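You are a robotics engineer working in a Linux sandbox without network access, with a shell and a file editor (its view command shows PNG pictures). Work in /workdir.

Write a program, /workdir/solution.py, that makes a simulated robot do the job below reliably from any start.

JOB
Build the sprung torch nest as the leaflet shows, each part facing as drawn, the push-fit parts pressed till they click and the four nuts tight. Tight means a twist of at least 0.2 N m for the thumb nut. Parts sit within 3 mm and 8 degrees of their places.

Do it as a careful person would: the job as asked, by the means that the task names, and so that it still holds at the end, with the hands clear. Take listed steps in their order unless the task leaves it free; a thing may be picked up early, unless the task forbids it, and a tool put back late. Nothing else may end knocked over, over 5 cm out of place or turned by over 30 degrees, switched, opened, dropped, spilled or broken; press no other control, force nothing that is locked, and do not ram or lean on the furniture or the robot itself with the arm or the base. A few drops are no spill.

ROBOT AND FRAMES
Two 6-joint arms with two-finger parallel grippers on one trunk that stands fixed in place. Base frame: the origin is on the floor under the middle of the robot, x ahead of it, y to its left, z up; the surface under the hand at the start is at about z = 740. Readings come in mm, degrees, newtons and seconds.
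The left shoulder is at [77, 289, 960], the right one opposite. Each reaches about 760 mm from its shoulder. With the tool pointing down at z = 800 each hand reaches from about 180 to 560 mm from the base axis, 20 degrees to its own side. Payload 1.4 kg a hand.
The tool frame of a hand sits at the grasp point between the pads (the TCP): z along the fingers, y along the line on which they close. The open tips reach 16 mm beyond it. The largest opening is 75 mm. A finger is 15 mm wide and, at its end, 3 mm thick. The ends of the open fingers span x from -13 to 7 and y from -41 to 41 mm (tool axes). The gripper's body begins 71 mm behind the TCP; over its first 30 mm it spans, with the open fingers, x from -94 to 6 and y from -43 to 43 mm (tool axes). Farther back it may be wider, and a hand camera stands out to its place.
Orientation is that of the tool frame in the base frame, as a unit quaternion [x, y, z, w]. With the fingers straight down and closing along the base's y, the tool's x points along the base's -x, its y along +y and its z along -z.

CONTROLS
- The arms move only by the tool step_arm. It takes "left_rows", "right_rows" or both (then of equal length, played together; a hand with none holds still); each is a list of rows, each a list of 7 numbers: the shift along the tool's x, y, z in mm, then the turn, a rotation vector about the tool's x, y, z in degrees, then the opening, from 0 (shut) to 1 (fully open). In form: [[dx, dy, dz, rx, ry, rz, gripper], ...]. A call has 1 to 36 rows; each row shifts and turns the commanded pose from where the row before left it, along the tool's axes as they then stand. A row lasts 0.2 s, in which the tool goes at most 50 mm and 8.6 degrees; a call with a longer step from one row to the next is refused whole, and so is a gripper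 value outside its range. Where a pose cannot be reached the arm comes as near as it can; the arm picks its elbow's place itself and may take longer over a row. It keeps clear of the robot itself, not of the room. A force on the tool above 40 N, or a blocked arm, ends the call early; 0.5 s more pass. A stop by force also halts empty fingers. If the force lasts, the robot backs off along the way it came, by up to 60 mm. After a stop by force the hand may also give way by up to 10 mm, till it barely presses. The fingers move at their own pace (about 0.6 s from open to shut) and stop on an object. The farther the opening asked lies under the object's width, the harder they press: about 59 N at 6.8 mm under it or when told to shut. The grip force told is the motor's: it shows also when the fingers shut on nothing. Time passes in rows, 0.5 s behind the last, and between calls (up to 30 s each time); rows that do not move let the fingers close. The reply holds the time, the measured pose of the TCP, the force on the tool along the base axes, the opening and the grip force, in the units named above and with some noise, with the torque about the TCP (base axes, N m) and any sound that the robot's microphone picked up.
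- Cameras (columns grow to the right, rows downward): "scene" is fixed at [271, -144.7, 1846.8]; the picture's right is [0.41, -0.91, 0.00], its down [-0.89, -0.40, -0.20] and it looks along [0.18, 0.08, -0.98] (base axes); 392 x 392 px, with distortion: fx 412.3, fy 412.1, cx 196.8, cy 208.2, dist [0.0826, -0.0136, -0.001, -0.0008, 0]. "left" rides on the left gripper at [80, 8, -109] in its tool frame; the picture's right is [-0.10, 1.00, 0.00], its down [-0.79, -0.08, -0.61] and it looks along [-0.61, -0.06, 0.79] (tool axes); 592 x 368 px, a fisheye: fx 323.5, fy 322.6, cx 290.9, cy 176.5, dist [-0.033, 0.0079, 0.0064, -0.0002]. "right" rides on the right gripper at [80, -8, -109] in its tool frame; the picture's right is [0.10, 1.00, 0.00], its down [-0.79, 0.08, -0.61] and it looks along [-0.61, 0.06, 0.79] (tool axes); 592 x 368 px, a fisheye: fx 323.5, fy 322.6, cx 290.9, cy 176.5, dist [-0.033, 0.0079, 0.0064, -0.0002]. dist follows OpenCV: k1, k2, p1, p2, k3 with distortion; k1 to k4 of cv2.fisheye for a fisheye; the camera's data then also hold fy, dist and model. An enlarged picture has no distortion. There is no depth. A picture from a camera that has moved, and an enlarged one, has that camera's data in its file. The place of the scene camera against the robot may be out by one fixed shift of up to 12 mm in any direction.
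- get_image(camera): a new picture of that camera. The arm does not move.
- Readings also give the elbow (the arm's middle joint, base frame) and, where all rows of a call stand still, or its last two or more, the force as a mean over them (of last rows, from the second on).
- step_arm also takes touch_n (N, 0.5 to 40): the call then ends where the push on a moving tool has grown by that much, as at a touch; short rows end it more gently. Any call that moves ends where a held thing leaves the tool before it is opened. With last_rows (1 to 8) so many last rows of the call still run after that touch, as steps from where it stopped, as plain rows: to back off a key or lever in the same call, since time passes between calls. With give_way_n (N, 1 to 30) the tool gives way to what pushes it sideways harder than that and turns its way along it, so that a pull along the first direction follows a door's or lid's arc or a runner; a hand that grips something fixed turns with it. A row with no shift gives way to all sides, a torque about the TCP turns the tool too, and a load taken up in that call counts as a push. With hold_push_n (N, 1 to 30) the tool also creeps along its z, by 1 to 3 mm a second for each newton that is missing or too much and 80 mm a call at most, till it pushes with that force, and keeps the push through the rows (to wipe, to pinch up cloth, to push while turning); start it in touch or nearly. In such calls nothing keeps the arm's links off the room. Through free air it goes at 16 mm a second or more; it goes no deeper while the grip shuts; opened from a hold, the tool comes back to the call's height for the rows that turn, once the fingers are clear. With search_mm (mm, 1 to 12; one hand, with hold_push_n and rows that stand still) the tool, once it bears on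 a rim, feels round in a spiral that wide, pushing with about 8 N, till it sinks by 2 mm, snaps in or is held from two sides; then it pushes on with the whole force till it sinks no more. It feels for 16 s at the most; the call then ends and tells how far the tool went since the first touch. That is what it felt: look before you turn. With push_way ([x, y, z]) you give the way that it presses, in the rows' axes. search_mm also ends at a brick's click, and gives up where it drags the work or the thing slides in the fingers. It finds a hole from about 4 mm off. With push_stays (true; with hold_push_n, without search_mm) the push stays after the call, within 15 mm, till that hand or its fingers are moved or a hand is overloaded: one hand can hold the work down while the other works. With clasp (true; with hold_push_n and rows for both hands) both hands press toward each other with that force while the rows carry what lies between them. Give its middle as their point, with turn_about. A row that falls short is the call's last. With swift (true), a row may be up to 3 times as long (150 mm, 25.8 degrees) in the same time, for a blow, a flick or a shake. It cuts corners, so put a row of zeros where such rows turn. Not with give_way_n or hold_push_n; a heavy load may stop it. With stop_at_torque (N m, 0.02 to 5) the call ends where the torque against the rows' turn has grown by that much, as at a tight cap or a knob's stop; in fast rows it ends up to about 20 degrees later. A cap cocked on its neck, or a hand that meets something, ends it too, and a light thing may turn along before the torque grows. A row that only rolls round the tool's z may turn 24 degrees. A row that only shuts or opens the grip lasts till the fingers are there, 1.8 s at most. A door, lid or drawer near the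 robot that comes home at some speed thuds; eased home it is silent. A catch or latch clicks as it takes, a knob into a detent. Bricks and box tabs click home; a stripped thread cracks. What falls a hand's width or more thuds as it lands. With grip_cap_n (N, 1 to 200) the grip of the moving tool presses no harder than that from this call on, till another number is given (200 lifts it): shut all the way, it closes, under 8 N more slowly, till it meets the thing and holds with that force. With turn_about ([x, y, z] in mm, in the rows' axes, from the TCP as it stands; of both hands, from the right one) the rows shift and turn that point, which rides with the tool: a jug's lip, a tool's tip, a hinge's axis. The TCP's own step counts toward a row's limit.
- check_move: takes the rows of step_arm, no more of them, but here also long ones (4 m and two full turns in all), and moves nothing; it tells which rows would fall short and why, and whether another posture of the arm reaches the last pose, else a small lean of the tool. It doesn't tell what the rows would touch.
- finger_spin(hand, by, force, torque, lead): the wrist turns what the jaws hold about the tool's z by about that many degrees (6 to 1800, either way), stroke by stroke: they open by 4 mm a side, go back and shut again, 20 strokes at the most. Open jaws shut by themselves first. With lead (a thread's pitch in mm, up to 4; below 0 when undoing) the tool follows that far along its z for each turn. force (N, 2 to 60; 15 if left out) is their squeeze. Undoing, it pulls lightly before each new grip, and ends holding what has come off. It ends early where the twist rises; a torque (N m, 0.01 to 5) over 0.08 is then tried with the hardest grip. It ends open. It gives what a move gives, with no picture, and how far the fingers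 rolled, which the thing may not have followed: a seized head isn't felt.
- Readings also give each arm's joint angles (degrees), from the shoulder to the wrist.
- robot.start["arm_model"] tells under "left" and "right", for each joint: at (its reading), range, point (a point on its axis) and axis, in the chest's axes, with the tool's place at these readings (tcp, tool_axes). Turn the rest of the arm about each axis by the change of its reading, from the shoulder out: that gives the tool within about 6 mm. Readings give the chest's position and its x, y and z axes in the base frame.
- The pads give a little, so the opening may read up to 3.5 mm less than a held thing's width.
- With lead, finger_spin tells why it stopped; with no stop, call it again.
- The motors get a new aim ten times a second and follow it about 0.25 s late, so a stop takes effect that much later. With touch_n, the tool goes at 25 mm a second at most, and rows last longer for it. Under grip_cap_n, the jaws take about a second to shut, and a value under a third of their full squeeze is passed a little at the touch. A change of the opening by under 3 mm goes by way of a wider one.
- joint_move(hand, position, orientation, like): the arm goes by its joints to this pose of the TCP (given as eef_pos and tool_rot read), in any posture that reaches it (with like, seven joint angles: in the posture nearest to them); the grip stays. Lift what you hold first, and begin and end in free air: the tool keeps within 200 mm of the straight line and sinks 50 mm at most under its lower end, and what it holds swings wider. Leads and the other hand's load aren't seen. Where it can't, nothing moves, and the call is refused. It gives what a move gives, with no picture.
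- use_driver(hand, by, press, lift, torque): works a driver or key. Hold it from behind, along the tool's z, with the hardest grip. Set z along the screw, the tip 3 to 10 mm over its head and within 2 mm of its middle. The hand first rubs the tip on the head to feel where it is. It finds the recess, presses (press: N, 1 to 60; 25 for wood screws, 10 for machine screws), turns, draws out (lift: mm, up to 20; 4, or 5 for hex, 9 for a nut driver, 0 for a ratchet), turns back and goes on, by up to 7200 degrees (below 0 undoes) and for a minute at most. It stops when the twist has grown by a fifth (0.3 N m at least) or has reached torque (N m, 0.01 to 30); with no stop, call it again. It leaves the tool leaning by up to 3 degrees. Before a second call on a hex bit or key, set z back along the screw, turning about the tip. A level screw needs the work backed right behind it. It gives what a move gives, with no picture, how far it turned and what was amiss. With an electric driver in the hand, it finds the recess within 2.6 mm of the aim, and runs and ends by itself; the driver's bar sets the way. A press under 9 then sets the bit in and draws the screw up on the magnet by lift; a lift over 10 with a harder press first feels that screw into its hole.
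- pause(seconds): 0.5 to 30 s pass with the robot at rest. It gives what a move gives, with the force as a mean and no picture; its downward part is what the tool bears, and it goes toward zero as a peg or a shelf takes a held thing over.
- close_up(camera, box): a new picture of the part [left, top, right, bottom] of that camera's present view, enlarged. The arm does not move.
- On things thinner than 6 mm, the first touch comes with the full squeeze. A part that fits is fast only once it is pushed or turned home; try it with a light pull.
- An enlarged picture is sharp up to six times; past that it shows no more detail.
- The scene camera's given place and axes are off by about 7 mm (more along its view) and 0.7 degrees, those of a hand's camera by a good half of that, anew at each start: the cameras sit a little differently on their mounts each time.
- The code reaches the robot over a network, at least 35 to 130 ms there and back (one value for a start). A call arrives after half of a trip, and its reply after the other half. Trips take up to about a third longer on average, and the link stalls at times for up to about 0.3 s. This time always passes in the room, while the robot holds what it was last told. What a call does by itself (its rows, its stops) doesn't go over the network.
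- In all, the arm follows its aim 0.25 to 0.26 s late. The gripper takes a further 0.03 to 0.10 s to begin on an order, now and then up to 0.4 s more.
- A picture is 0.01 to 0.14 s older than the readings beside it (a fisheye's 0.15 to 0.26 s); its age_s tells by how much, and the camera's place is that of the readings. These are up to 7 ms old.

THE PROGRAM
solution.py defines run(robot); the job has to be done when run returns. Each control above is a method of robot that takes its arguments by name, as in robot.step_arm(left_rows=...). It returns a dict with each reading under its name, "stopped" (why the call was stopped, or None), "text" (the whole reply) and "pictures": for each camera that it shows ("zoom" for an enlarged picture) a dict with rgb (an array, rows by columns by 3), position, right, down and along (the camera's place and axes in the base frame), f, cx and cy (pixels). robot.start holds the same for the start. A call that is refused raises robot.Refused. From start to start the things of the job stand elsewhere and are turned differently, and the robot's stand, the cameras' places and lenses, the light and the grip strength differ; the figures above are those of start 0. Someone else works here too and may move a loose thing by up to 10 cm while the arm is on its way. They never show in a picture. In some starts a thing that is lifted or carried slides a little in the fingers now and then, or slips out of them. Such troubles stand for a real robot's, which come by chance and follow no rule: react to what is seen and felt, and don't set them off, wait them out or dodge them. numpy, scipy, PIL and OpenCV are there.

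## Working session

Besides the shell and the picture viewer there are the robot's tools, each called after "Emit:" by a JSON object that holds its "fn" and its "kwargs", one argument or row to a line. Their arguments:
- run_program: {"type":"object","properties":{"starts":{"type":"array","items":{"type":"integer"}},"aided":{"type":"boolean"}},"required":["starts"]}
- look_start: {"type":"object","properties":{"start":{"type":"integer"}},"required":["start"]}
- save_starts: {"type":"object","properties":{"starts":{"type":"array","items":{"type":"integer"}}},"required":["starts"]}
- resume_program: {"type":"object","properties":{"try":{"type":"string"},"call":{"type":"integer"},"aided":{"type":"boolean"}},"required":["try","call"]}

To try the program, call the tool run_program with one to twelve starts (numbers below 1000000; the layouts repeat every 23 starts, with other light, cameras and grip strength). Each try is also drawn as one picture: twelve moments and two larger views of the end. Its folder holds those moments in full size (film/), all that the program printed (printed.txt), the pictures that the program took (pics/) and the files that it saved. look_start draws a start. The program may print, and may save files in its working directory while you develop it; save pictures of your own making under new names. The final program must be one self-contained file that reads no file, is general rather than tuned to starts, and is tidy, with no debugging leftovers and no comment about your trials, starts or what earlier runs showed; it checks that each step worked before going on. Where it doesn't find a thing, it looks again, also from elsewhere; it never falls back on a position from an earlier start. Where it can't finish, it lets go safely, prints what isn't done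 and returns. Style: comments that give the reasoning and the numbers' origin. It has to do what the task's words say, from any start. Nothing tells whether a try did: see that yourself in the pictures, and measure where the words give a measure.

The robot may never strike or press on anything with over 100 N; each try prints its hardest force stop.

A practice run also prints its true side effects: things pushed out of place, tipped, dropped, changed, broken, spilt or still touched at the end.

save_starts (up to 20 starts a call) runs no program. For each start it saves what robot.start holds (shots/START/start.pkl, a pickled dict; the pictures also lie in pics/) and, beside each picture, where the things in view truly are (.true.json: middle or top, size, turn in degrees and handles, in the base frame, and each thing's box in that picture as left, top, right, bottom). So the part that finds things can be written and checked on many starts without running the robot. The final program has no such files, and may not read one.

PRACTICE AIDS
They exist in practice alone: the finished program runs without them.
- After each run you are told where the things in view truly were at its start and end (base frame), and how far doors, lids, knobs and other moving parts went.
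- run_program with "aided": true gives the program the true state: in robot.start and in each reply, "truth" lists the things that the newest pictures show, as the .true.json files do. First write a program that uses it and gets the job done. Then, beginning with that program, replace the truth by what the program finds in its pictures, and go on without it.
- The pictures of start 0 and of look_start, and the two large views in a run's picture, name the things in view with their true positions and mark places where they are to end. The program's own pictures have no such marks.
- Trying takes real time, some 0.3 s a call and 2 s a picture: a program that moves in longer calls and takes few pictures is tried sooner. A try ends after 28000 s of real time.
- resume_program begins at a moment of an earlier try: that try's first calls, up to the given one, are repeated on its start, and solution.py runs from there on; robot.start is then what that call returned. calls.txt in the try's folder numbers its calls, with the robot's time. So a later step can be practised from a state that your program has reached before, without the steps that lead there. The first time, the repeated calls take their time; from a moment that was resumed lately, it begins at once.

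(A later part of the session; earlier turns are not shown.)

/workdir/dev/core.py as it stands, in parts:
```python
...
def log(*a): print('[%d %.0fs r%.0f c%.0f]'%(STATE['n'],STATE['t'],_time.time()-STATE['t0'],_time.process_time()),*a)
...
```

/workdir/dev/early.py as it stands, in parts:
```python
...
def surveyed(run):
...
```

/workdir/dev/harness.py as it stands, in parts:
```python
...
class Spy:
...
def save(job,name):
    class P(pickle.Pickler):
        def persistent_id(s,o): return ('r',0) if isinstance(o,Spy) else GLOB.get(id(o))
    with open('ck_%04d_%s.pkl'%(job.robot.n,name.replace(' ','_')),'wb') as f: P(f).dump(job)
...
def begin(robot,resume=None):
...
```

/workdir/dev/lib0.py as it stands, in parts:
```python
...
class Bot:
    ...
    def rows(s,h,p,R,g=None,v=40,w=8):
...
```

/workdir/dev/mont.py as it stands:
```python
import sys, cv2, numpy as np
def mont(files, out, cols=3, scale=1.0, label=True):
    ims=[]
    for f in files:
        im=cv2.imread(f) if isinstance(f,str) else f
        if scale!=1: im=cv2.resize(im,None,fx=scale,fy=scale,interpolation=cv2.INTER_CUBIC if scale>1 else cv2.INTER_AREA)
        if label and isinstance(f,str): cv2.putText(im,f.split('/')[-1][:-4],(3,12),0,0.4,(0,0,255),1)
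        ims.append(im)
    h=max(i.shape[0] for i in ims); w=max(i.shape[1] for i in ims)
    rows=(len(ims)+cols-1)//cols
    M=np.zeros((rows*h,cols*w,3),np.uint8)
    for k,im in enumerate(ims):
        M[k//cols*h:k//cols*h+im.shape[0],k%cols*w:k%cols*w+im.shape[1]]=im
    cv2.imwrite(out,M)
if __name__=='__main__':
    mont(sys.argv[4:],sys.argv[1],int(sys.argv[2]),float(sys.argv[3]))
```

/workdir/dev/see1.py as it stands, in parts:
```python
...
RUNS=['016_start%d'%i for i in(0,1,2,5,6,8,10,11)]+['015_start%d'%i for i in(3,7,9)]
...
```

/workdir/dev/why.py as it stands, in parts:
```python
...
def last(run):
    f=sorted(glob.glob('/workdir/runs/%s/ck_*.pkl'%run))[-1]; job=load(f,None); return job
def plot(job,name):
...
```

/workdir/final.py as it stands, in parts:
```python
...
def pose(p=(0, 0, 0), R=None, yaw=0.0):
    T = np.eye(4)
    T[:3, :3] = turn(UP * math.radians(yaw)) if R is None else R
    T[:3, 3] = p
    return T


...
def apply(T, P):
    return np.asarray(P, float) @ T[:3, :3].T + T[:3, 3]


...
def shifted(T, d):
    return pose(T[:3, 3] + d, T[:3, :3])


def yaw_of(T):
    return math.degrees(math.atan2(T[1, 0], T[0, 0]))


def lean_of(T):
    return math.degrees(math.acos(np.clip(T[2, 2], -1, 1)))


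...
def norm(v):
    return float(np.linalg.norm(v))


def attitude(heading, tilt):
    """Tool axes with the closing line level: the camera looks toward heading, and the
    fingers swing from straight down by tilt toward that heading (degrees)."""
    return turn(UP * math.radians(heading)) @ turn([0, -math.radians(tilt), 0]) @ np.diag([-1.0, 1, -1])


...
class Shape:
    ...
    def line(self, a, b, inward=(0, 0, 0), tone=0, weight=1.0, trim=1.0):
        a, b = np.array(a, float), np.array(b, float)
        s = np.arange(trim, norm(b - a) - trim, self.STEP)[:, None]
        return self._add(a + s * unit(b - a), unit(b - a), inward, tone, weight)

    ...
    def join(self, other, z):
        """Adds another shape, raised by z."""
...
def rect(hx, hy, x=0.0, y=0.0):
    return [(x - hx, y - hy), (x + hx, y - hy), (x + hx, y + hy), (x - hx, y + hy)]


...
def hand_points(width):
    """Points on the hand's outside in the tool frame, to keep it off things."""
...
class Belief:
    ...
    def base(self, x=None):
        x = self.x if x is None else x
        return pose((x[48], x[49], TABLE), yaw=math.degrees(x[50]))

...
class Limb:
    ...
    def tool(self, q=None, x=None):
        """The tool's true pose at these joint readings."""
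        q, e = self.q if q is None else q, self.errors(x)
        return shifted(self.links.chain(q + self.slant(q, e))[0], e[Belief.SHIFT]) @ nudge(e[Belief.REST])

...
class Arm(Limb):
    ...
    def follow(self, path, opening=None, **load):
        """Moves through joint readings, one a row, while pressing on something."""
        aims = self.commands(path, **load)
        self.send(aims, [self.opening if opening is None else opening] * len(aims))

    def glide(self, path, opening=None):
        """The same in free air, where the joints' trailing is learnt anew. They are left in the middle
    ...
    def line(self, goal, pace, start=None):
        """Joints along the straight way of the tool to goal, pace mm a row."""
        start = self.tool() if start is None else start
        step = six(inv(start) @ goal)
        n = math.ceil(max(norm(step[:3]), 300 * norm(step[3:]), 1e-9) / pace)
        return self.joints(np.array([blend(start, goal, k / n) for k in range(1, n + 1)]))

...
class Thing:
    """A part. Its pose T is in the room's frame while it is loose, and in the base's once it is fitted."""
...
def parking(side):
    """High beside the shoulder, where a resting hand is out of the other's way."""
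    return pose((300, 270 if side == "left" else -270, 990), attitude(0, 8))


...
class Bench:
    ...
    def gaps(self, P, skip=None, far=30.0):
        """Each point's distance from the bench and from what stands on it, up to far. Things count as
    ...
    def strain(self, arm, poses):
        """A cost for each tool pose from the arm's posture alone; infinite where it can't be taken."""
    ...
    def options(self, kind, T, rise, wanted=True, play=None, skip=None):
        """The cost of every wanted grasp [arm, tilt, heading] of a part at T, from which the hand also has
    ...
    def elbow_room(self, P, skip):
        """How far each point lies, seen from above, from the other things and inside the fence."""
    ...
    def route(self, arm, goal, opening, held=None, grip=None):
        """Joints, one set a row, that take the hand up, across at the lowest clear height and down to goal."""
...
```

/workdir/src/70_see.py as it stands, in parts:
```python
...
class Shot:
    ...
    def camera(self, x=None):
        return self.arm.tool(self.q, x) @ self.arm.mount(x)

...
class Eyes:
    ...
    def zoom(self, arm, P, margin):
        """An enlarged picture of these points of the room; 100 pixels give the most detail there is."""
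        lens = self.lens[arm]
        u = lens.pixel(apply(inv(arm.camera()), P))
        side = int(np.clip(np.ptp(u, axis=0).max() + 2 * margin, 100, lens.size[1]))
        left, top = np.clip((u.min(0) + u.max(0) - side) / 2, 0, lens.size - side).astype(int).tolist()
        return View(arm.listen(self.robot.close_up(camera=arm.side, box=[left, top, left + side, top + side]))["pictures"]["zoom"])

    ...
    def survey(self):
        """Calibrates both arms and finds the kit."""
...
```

```bash
cd /workdir; cat > dev/early2.py <<'E'
from early import *
from why import plot
for run,xy in (('016_start2',(684,20)),('016_start2',(724,-120)),('016_start10',(660,-68)),('016_start6',(692,-20)),('015_start9',(708,-196))):
    job=surveyed(run); b=job.bench; th=min(b.things,key=lambda t:norm(t.T[:2,3]-xy)); plot(job,'why_'+run)
    print('==',run,th.kind.name)
    free=b.options(th.kind,th.T,b.HOVER); w=np.nanmax(th.kind.widths); pts=hand_points(w+12); rows=[]
    for a,t,h in np.argwhere(np.isfinite(free)):
        T=th.T@th.kind.grasps[t,h]; P=apply(T,pts); g=b.gaps(P,th); i=g.argmin()
        keep=b.things; b.things=[]; g0=b.gaps(P,th); b.things=keep
        rows.append((round(g.min(),1),round(g0.min(),1),int((g0<=0).sum()),a,TILTS[t],HEADINGS[h],round(free[a,t,h],1),pts[g0.argmin()],apply(inv(job.belief.base()),P[g0.argmin()])))
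    for r in sorted(rows,key=lambda r:(-r[1],r[2]))[:6]: print(*r)
E
cd dev; python3 early2.py; cd ..; python3 dev/mont.py v/why.png 2 0.8 v/why_016_start2.png v/why_016_start10.png v/why_016_start6.png v/why_015_start9.png
```

```text
== 016_start2 thumb nut
1.0 1.0 0 0 56 300 4.0 [  92.  -20. -101.] [-197.29    6.69    0.96]
0.0 0.0 1 0 50 310 4.5 [-18.25 -46.   -58.  ] [-84.25  35.67  72.91]
0.0 0.0 1 0 50 330 1.4 [  7.   -30.67 -58.  ] [-84.34  32.29  53.57]
0.0 0.0 1 0 53 310 2.1 [-18.25 -46.   -58.  ] [-86.64  33.63  70.7 ]
0.0 0.0 1 0 53 330 1.1 [  7.   -30.67 -58.  ] [-85.37  30.45  50.53]
0.0 0.0 1 0 56 310 1.8 [-18.25 -46.   -58.  ] [-88.94  31.67  68.31]
== 016_start2 sensor
0.0 5.0 0 1 50 30 4.3 [  92.   20. -101.] [113.46   3.66  20.59]
0.0 5.0 0 1 53 40 4.7 [   7.     45.42 -100.  ] [83.01 38.47 80.31]
0.0 3.8 0 1 53 30 2.0 [  92.   20. -101.] [113.47   3.63  13.03]
0.0 1.5 0 1 50 0 3.7 [  80.    7. -101.] [55.41  1.37 29.78]
0.0 1.1 0 1 50 10 2.5 [  26.  -14. -109.] [90.59 34.37 76.29]
0.0 1.0 0 1 50 20 2.5 [  26.   14. -109.] [82.   31.98 76.29]
== 016_start10 stop buffer
0.0 8.0 0 1 40 0 1.5 [  7. -15.  16.] [ 27.67 129.14   8.  ]
0.0 8.0 0 1 40 10 1.0 [  7. -15.  16.] [ 27.8  131.77   8.  ]
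0.0 8.0 0 1 40 20 0.8 [  7. -15.  16.] [ 27.48 134.39   8.  ]
0.0 8.0 0 1 45 60 2.7 [  7. -15.  16.] [ 21.57 143.4    8.  ]
0.0 8.0 0 1 50 60 1.5 [  7. -15.  16.] [ 21.14 143.66   8.  ]
0.0 8.0 0 1 53 60 1.4 [  7. -15.  16.] [ 20.88 143.81   8.  ]
== 016_start6 sensor
5.2 5.2 0 0 56 320 5.3 [   7.    -45.42 -100.  ] [-79.92  40.72  75.37]
3.3 3.3 0 1 50 40 2.5 [  92.  -20. -101.] [56.02 39.06 20.59]
3.0 3.0 0 1 50 0 5.2 [  92.    7. -101.] [-57.5   -2.47  20.59]
0.0 0.0 1 1 50 10 2.2 [  92.  -20. -101.] [-9.58  0.96 20.59]
0.0 0.0 2 0 56 330 3.1 [  80.  -20. -101.] [-105.66   15.38   15.41]
0.0 0.0 2 1 50 30 1.8 [  92.    7. -101.] [12.5  10.2  20.59]
== 015_start9 thumb nut
4.5 4.5 0 1 40 350 4.2 [  7.   -15.33 -72.  ] [89.1  41.71 73.41]
2.9 2.9 0 1 40 20 2.1 [  7.  23. -72.] [82.37 39.63 73.41]
2.2 2.2 0 1 50 50 3.2 [ -5.62  46.   -58.  ] [91.99 34.67 63.24]
1.0 1.0 0 1 56 50 1.9 [  92.  -20. -101.] [206.35  15.5    0.96]
0.9 0.9 0 1 53 50 2.2 [-18.25  46.   -58.  ] [88.42 38.14 70.7 ]
0.3 0.3 0 1 40 10 1.7 [  80.   20. -101.] [ 82.12 -32.22  48.7 ]
```

View /workdir/v/why.png

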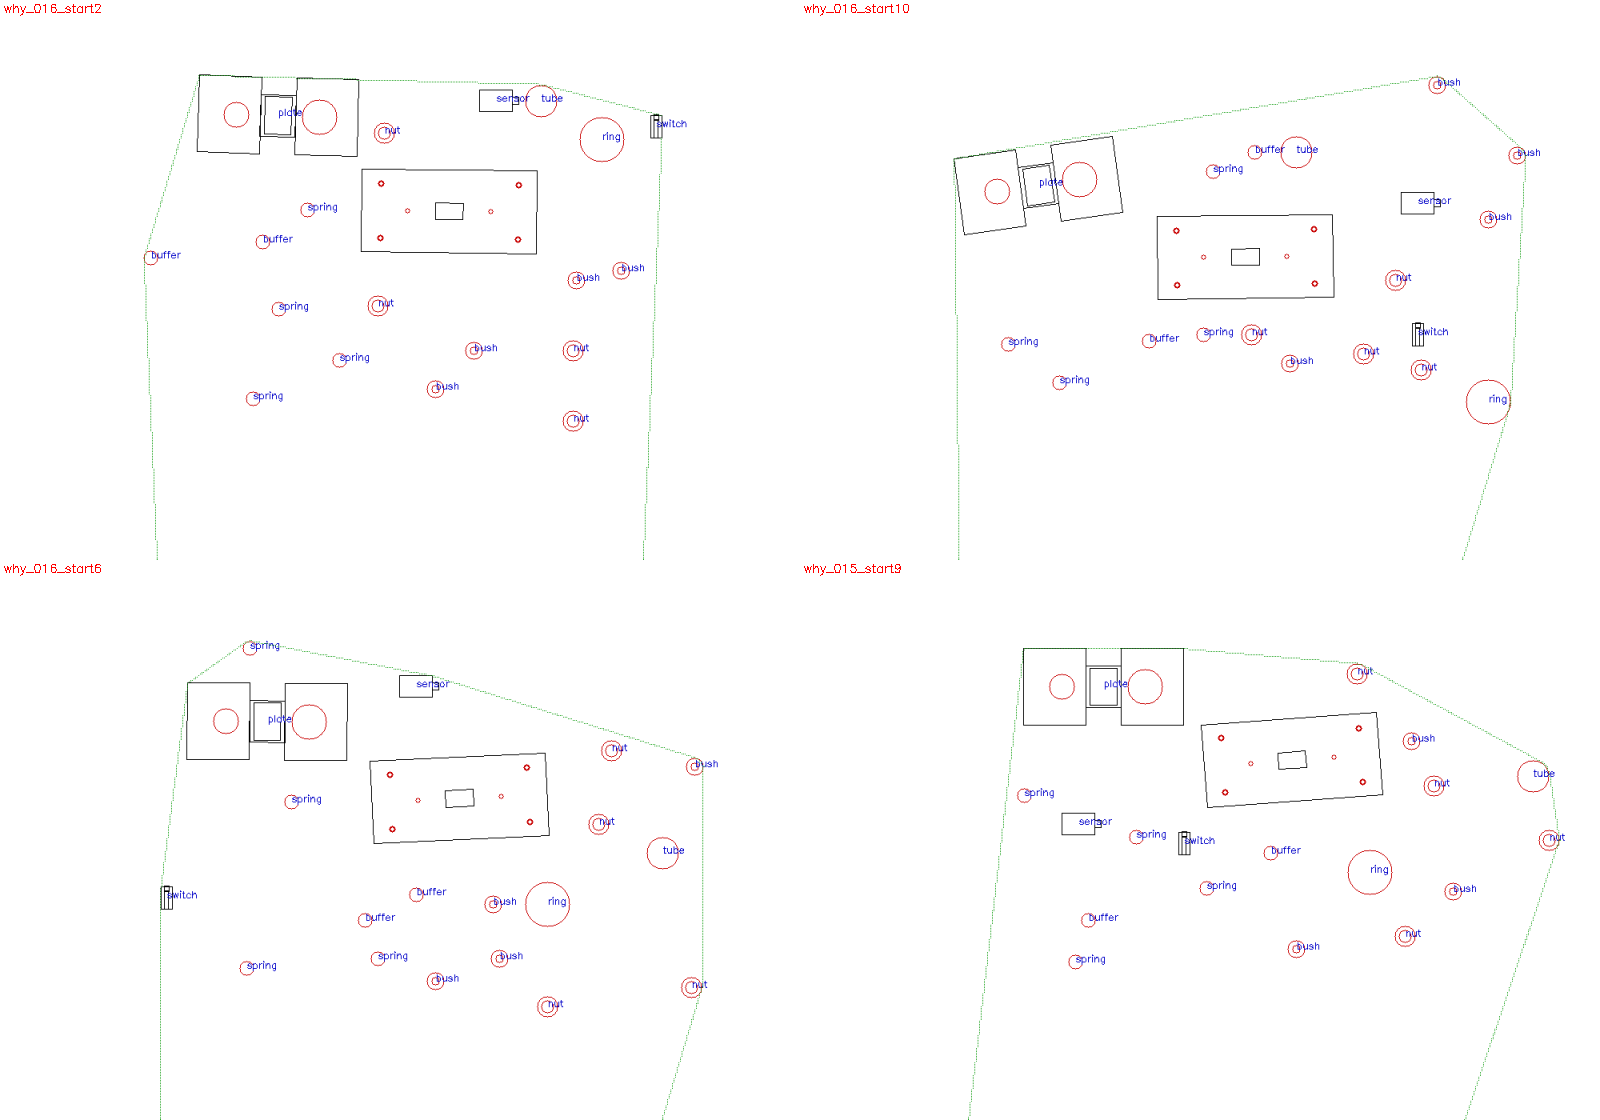

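```bash
cd /workdir; cat > dev/early3.py <<'E'
from early import *
import core
def hp(width):
    P = []
    for z in np.r_[16:-12:-4, -12:-65:-6.5]:
        back = np.interp(z, (-64, -48, -12, 16), (-92, -60, -29.5, -6.5))
        thick = np.interp(z, (-64, -48, -12, 16), (24, 22.2, 7.3, 2.5))
        P += [(x, s * (width / 2 + t), z) for x in np.linspace(7, back, 3 + int(-back / 12)) for s in (-1, 1) for t in (0, thick/2, thick)]
    across = np.linspace(-43, 43, 13)
    P += [(x, y, -71) for x in np.linspace(-94, 6, 9) for y in across]
    P += [(x, y, z) for x in (-94, 6) for y in across for z in (-81, -91, -101)]
    P += [(x, y, -109) for x in range(10, 70, 8) for y in (-14, 0, 14)]                 # the camera's bracket
    P += [(80 + x, y, z - 109) for x in (-12, 0, 12) for y in (-20, -7, 7, 20) for z in (-18, -4, 8)]
    P += [(50 * math.cos(a) - 44, 50 * math.sin(a), z) for a in np.arange(12) * math.pi / 6 for z in range(-120, -290, -32)]
    return np.array(P, np.float32)
job=surveyed(sys.argv[1]); b=job.bench; B=job.belief.base(); print(B[:2,3],yaw_of(B))
b.fence=ConvexHull(np.array(rect(400,450,400,0))).equations.astype(np.float32)
old=core.hand_points
for name,f in (('old',old),('new',hp)):
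    core.hand_points=f; print(name)
    for y in range(190,80,-10):
        row=[]
        for x in range(-140,141,20):
            th=Thing(NUT,B@pose((x,y,0))); b.things[:]=[th]
            row.append(b.options(NUT,th.T,b.HOVER,True,b.PLAY_OPEN,th).min())
        print(y,' '.join('%4.0f'%c for c in row))
E
cd dev; (python3 early3.py 016_start2 > /tmp/a.txt &  python3 early3.py 015_start9 > /tmp/b.txt; wait); cat /tmp/a.txt /tmp/b.txt; python3 - <<'E'
from early import *
for run in RUNS:
    job=surveyed(run); B=job.belief.base()
    print(run,B[:2,3],[(t.kind.name.split()[-1],*apply(inv(B),t.T[:3,3])[:2].round().astype(int).tolist()) for t in job.bench.things if apply(inv(B),t.T[:3,3])[1]>50 and abs(apply(inv(B),t.T[:3,3])[0])<170])
E
```

```text
[585.69 -61.78] -90.5458545944809
old
190  inf  inf  inf  inf  inf  inf  inf  inf  inf  inf  inf  inf  inf  inf  inf
180  inf  inf  inf  inf  inf  inf  inf  inf  inf  inf  inf  inf  inf  inf  inf
170  inf  inf  inf  inf  inf  inf  inf  inf  inf  inf  inf  inf  inf    7    5
160  inf  inf  inf  inf  inf  inf  inf  inf  inf  inf  inf  inf    5    4    3
150  inf  inf  inf  inf  inf  inf  inf  inf  inf  inf  inf    5    3    2    2
140    5    6  inf  inf  inf  inf  inf  inf  inf  inf   19    5    2    2    1
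130    2    4    6  inf  inf  inf  inf  inf  inf   29   13    4    2    1    1
120    2    2    4  inf  inf  inf  inf  inf  inf    7    4    4    2    1    1
110    1    2    3  inf  inf  inf  inf  inf    4    5   15    4    1    1    1
100    1    1    4  inf  inf  inf  inf    3    3    4    4    5    2    1    1
90    1    1    2  inf  inf  inf    3    2    2    3  inf   15    2    1    1
new
190  inf  inf  inf  inf  inf  inf  inf  inf  inf  inf  inf  inf  inf  inf  inf
180  inf  inf  inf  inf  inf  inf  inf  inf  inf  inf  inf  inf  inf  inf  inf
170  inf  inf  inf  inf  inf  inf  inf  inf  inf  inf  inf  inf  inf    7    5
160  inf  inf  inf  inf  inf  inf  inf  inf  inf  inf  inf  inf    5    4    3
150  inf  inf  inf  inf  inf  inf  inf  inf  inf  inf  inf    5    3    2    2
140    5    6  inf  inf  inf  inf  inf  inf  inf  inf   19    5    2    2    1
130    2    4    6  inf  inf  inf  inf  inf  inf   29   14    3    2    1    1
120    2    2    4  inf  inf  inf  inf  inf  inf    5    4    3    2    1    1
110    1    1    3  inf  inf  inf  inf  inf    4    5    3    3    1    1    1
100    1    1    3  inf  inf  inf  inf    3    2    3    4    5    2    1    1
90    1    1    2   20  inf  inf    3    2    2    2  inf   16    2    1    1
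[ 599.63 -115.15] -85.7955766210323
old
190  inf  inf  inf  inf  inf  inf  inf  inf  inf  inf  inf  inf  inf  inf  inf
180  inf  inf  inf  inf  inf  inf  inf  inf  inf  inf  inf  inf  inf  inf  inf
170  inf  inf  inf  inf  inf  inf  inf  inf  inf  inf  inf  inf  inf  inf  inf
160  inf  inf  inf  inf  inf  inf  inf  inf  inf  inf  inf  inf  inf  inf    7
150  inf  inf  inf  inf  inf  inf  inf  inf  inf  inf  inf  inf    6    5    4
140  inf  inf  inf  inf  inf  inf  inf  inf  inf  inf  inf  inf    7    4    2
130  inf  inf  inf  inf  inf  inf  inf  inf  inf  inf   18   14    4    2    2
120    5  inf  inf  inf  inf  inf  inf  inf    5    4   14    5    4    1    1
110    3    5  inf  inf  inf  inf    5    3    2    3   16   18    3    2    1
100    2    3    9  inf  inf    3    2    2    2    2   16   17    6    1    1
90    1    2    6  inf  inf    2    2    2    1    2  inf  inf    3    1    1
new
190  inf  inf  inf  inf  inf  inf  inf  inf  inf  inf  inf  inf  inf  inf  inf
180  inf  inf  inf  inf  inf  inf  inf  inf  inf  inf  inf  inf  inf  inf  inf
170  inf  inf  inf  inf  inf  inf  inf  inf  inf  inf  inf  inf  inf  inf  inf
160  inf  inf  inf  inf  inf  inf  inf  inf  inf  inf  inf  inf  inf  inf    7
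150  inf  inf  inf  inf  inf  inf  inf  inf  inf  inf  inf  inf    6    5    4
140  inf  inf  inf  inf  inf  inf  inf  inf  inf  inf  inf  inf    5    3    2
130  inf  inf  inf  inf  inf  inf  inf  inf  inf  inf   18  inf    4    2    2
120    5  inf  inf  inf  inf  inf  inf  inf    5    4    7    4    3    1    1
110    3    5  inf  inf  inf  inf    5    3    2    3    4  inf    3    1    1
100    2    3    7  inf  inf    3    2    2    2    2  inf    7    3    1    1
90    1    2    6   20    4    2    2    2    1    2    5   12    3    1    1
016_start0 [ 566.31 -116.97] [('plate', 17, 254), ('buffer', -40, 119), ('spring', -114, 131), ('bush', -127, 252)]
016_start1 [ 541.84 -111.  ] [('ring', 136, 119), ('spring', -92, 97)]
016_start2 [585.69 -61.78] [('tube', 113, 139), ('sensor', 57, 139), ('nut', -83, 98)]
016_start5 [521.38 -80.21] [('ring', 110, 128), ('sensor', -70, 121), ('switch', 13, 151)]
016_start6 [551.99 -74.52] [('sensor', -48, 142)]
016_start8 [ 543.26 -104.45] [('spring', -120, 93), ('nut', 140, 109), ('nut', -8, 133)]
016_start10 [528.63 -56.88] [('tube', 65, 131), ('buffer', 13, 131), ('spring', -40, 108)]
016_start11 [546.64 -51.46] [('nut', -19, 120), ('bush', 140, 79)]
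015_start3 [ 572.06 -150.28] [('tube', 44, 116), ('bush', -82, 89)]
015_start7 [ 530.21 -159.05] [('spring', -76, 131), ('nut', 89, 105), ('bush', 18, 163)]
015_start9 [ 599.63 -115.15] [('nut', 89, 102)]
```

```bash
cd /workdir; cat > solution.py <<'E'
import sys; sys.path.insert(0,'/workdir/dev')
from harness import *
def run(robot):
    job=begin(robot); job.eyes.survey(); b=job.bench; L,R=job.arms; save(job,'survey')
    # a free strip for the touch test
    best=None
    for p in b.SPOTS:
        for h in (-30,-15,0,15,30):
            for arm in job.arms:
                Ts=np.array([pose(p+UP*z,attitude(h,t)) for t,z in ((30,20),(56,25),(65,45),(75,70))])
                if np.isfinite(b.strain(arm,Ts)).all():
                    P=np.vstack([apply(T,hand_points(20)) for T in Ts]); P=P[P[:,2]<TABLE+60]
                    c=min(b.elbow_room(P[::5],None).min(),30)-b.strain(arm,Ts).max()
                    if best is None or c>best[0]: best=c,p,h,arm
    c,p,h,arm=best; log(best[:3],arm.side); pts=hand_points(20)
    for t in (30,50,56,62,68,75):
        T=pose(p,attitude(h,t)); T=shifted(T,UP*(TABLE-apply(T,pts)[:,2].min()))
        job.go(arm,shifted(T,UP*14),20)
        for d in (6,0,-5,-10,-15,-20,-26,-32):
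            try: arm.follow(arm.line(shifted(T,UP*d),2))
            except Trouble as e: log(e); break
            P=apply(arm.tool(),pts); i=P[:,2].argmin()
            log(t,d,'low %.1f'%(P[i,2]-TABLE),pts[i],'tip %.1f'%(P[pts[:,2]>15,2].min()-TABLE),'tilt',round(180-lean_of(arm.tool()),1),arm.reply[arm.side+'_wrist_force'],arm.reply[arm.side+'_moment'])
            if P[i,2]-TABLE>d+9: break
        arm.glide(arm.line(shifted(T,UP*25),6))
    job.go(R,parking('right')); 
    # look at the right hand from the left
    R.glide(b.route(R,pose((420,-60,900),attitude(20,30)),75),75)
    L.glide(b.route(L,pose((370,150,930),attitude(-80,45)),75),75)
    job.robot.get_image(camera='left'); job.eyes.zoom(L,apply(R.tool(),[(80,0,-109),(0,0,-60),(110,0,-140)]),20)
    pickle.dump((L.camera(),R.tool(),job.robot.last['pictures']),open('hand.pkl','wb'))
E
```

```text
(no output)
```

Emit:
{"fn": "run_program", "kwargs": {
  "starts": [7]
}}

```text
start 7: the program ran to its end; ended at 138 s after 64 calls; force stops 0; side effects: none; picture: runs/040_start7/film.png
truly, at the start (base frame, mm): nest base middle [526.0, -160.0, 779.0], turned -92.0 degrees; die spring middle [419.0, 56.0, 755.0], turned 105.0 degrees; die spring middle [449.0, -2.0, 755.0], turned -143.0 degrees; die spring middle [465.0, 142.0, 755.0], turned -97.0 degrees; die spring middle [660.0, -90.0, 755.0], turned 65.0 degrees; nest plate middle [640.0, 91.0, 751.0], turned -93.0 degrees; guide bush middle [421.0, -278.0, 748.0], turned -21.0 degrees; guide bush middle [580.0, -456.0, 748.0], turned -105.0 degrees; guide bush middle [486.0, -436.0, 748.0], turned -64.0 degrees; guide bush middle [686.0, -184.0, 748.0], turned 122.0 degrees; limit switch middle [372.0, -282.0, 755.0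], turned 172.0 degrees; stop buffer middle [520.0, -5.0, 753.0], turned -65.0 degrees; stop buffer middle [415.0, 191.0, 753.0], turned 0.0 degrees; thumb nut middle [396.0, -466.0, 747.0], turned 19.0 degrees; thumb nut middle [302.0, -208.0, 747.0], turned 158.0 degrees; thumb nut middle [632.0, -255.0, 747.0], turned -83.0 degrees
truly, at the end (base frame, mm): nest base middle [526.0, -160.0, 779.0], turned -92.0 degrees; die spring middle [419.0, 56.0, 755.0], turned 105.0 degrees; die spring middle [449.0, -2.0, 755.0], turned -143.0 degrees; die spring middle [465.0, 142.0, 755.0], turned -97.0 degrees; die spring middle [660.0, -90.0, 755.0], turned 65.0 degrees; nest plate middle [640.0, 91.0, 751.0], turned -93.0 degrees; guide bush middle [421.0, -278.0, 748.0], turned -21.0 degrees; guide bush middle [580.0, -456.0, 748.0], turned -105.0 degrees; guide bush middle [486.0, -436.0, 748.0], turned -64.0 degrees; guide bush middle [686.0, -184.0, 748.0], turned 122.0 degrees; limit switch middle [372.0, -282.0, 755.0], turned 172.0 degrees; stop buffer middle [520.0, -5.0, 753.0], turned -65.0 degrees; stop buffer middle [415.0, 191.0, 753.0], turned 0.0 degrees; thumb nut middle [396.0, -466.0, 747.0], turned 19.0 degrees; thumb nut middle [302.0, -208.0, 747.0], turned 158.0 degrees; thumb nut middle [632.0, -255.0, 747.0], turned -83.0 degrees
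```

```bash
cd /workdir; sed -n '/stock/,$p' runs/040_start7/out.txt | tail -n +2 | cut -c1-200; ls runs/040_start7/pics | tail -5
```

```text
[21 34s r54 c20] (np.float64(29.925276919068807), array([425., -75., 740.]), -30) left
[24 62s r73 c20] 30 6 low 4.6 [  7.  -12.5  16. ] tip 4.6 tilt 29.4 [-1.5, 0.9, 2.9] [0.06, 0.08, -0.04]
[25 63s r75 c20] 30 0 low 3.2 [  7.  -12.5  16. ] tip 3.2 tilt 30.3 [-2.3, 2.1, 1.4] [0.07, 0.04, -0.04]
[26 64s r77 c20] 30 -5 low 0.3 [  7.  -12.5  16. ] tip 0.3 tilt 30.2 [-0.8, 1.2, 5.3] [-0.07, 0.05, 0.02]
[27 66s r79 c20] 30 -10 low 0.4 [ 7.  12.5 16. ] tip 0.4 tilt 30.1 [-5.0, 5.0, 6.2] [-0.05, -0.03, 0.03]
[30 73s r87 c21] 50 6 low 5.3 [  7.  -12.5  16. ] tip 5.3 tilt 49.6 [-3.5, 4.0, 2.4] [0.06, 0.03, 0.03]
[31 74s r88 c21] 50 0 low 0.9 [  7.  -12.5  16. ] tip 0.9 tilt 49.8 [-2.2, 3.5, 2.8] [0.02, 0.08, 0.01]
[32 76s r90 c21] 50 -5 low 0.4 [  7.  -12.5  16. ] tip 0.4 tilt 50.0 [-5.5, 4.4, 6.1] [-0.04, 0.06, 0.0]
[33 77s r93 c21] 50 -10 low 0.2 [  7.  -12.5  16. ] tip 0.2 tilt 50.1 [-5.8, 7.1, 9.4] [-0.1, 0.06, -0.07]
[36 83s r101 c21] 56 6 low 6.5 [  92.  -20. -101.] tip 10.8 tilt 55.7 [-3.2, 2.8, 2.4] [-0.01, 0.07, 0.04]
[37 85s r102 c21] 56 0 low 1.1 [  92.  -20. -101.] tip 5.7 tilt 55.8 [-1.3, 3.3, 2.5] [0.03, 0.06, -0.05]
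[38 86s r103 c21] 56 -5 low -2.4 [  92.  -20. -101.] tip 2.1 tilt 55.8 [-3.5, 5.4, 5.9] [0.23, 0.59, -0.12]
[39 87s r105 c21] 56 -10 low -2.6 [  92.  -20. -101.] tip 1.9 tilt 55.8 [-4.0, 4.6, 7.9] [0.52, 0.91, -0.05]
[40 89s r107 c21] 56 -15 low -2.7 [  92.  -20. -101.] tip 1.7 tilt 55.8 [-5.2, 6.4, 12.1] [0.81, 1.42, -0.05]
[43 96s r114 c21] 62 6 low 6.2 [  92.  -20. -101.] tip 26.3 tilt 62.0 [1.5, 1.2, 1.2] [0.05, 0.05, -0.06]
[44 97s r116 c21] 62 0 low 0.5 [  92.   20. -101.] tip 20.5 tilt 62.0 [-2.5, 2.2, 4.7] [0.18, 0.28, 0.07]
[45 98s r118 c21] 62 -5 low -0.0 [  92.   20. -101.] tip 20.6 tilt 62.2 [-1.9, 4.5, 6.6] [0.35, 0.71, -0.04]
[46 100s r119 c21] 62 -10 low -0.3 [  92.  -20. -101.] tip 20.0 tilt 62.1 [-5.3, 5.2, 11.0] [0.78, 1.46, -0.02]
[49 106s r124 c21] 68 6 low 7.2 [  92.   20. -101.] tip 41.8 tilt 67.9 [-3.5, 3.1, 3.7] [-0.01, -0.02, 0.03]
[50 107s r125 c21] 68 0 low 2.7 [  92.   20. -101.] tip 37.7 tilt 68.0 [-2.6, 3.4, 4.6] [0.36, 0.64, -0.02]
[51 109s r126 c21] 68 -5 low 2.5 [  92.  -20. -101.] tip 37.9 tilt 68.1 [-5.1, 5.3, 10.0] [0.66, 1.18, -0.06]
[52 111s r129 c21] 68 -10 low 2.3 [  92.  -20. -101.] tip 37.6 tilt 68.1 [-6.9, 6.1, 14.3] [1.16, 2.0, 0.06]
[55 117s r135 c21] 75 6 low 7.5 [  92.  -20. -101.] tip 58.5 tilt 74.6 [-2.5, 2.3, 3.2] [0.06, 0.03, 0.03]
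[56 118s r136 c21] 75 0 low 5.8 [  92.  -20. -101.] tip 57.7 tilt 75.1 [-1.9, 2.9, 8.0] [0.58, 1.0, -0.08]
[57 120s r138 c21] 75 -5 low 5.3 [  92.   20. -101.] tip 57.5 tilt 75.2 [-6.4, 5.9, 13.2] [1.08, 1.75, -0.15]
026_right.png
082_left.json
082_left.png
083_zoom.json
083_zoom.png
```

```bash
cd /workdir; python3 dev/mont.py v/hand.png 2 1.3 runs/040_start7/pics/082_left.png runs/040_start7/pics/083_zoom.png
```

```text
(no output)
```

View /workdir/v/hand.png

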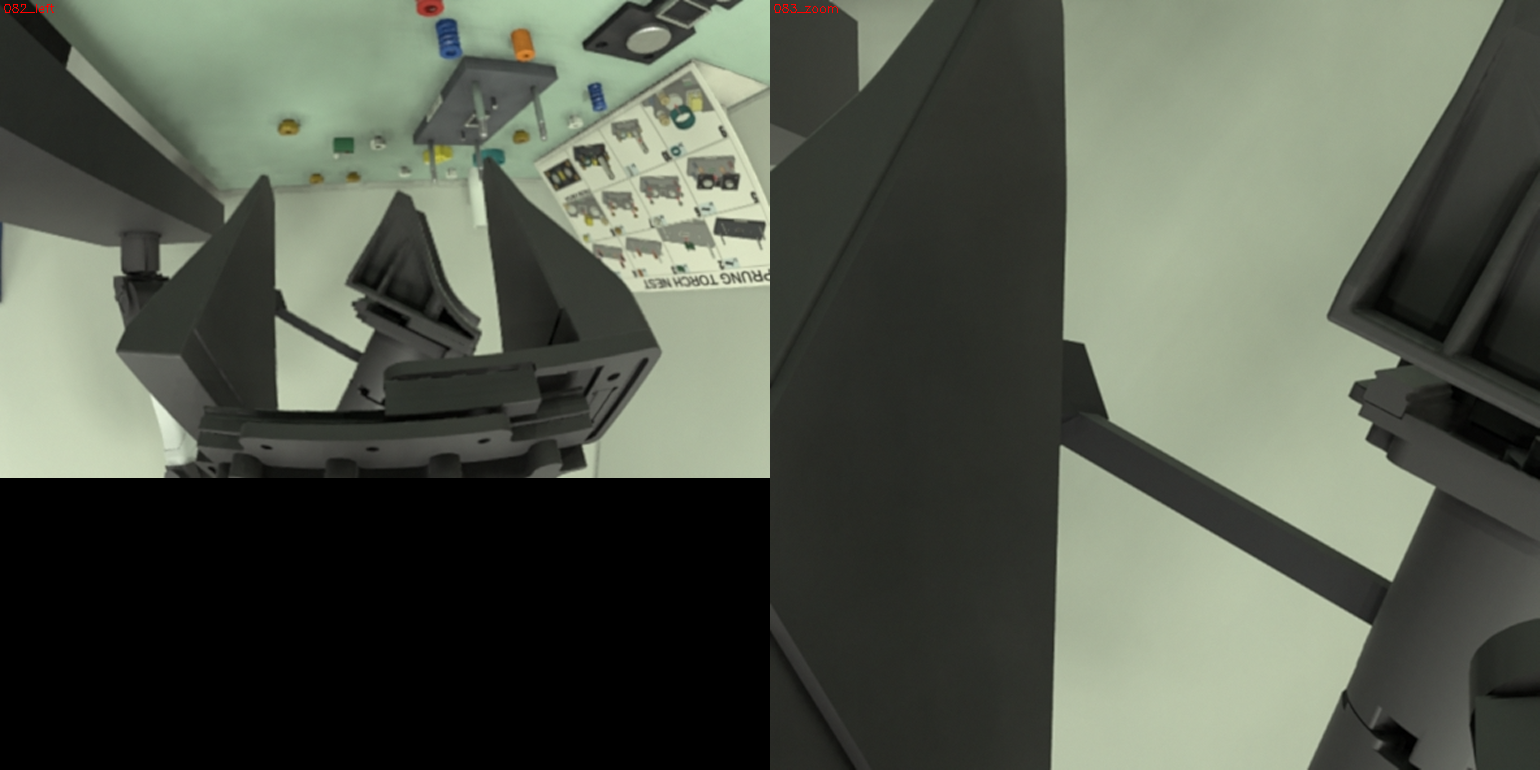

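```bash
cd /workdir; ls runs/040_start7/film; python3 - <<'E'
from PIL import Image
import glob
for f in sorted(glob.glob('runs/040_start7/film/*')): print(f,Image.open(f).size)
E
python3 dev/mont.py v/f.png 2 1.2 $(ls runs/040_start7/film/* | sed -n '6p;9p;11p;12p')
```

```text
00_0s.png
01_13s.png
02_25s.png
03_32s.png
04_62s.png
05_74s.png
06_86s.png
07_97s.png
08_109s.png
09_115s.png
10_130s.png
11_138s.png
runs/040_start7/film/00_0s.png (640, 400)
runs/040_start7/film/01_13s.png (640, 400)
runs/040_start7/film/02_25s.png (640, 400)
runs/040_start7/film/03_32s.png (640, 400)
runs/040_start7/film/04_62s.png (640, 400)
runs/040_start7/film/05_74s.png (640, 400)
runs/040_start7/film/06_86s.png (640, 400)
runs/040_start7/film/07_97s.png (640, 400)
runs/040_start7/film/08_109s.png (640, 400)
runs/040_start7/film/09_115s.png (640, 400)
runs/040_start7/film/10_130s.png (640, 400)
runs/040_start7/film/11_138s.png (640, 400)
```

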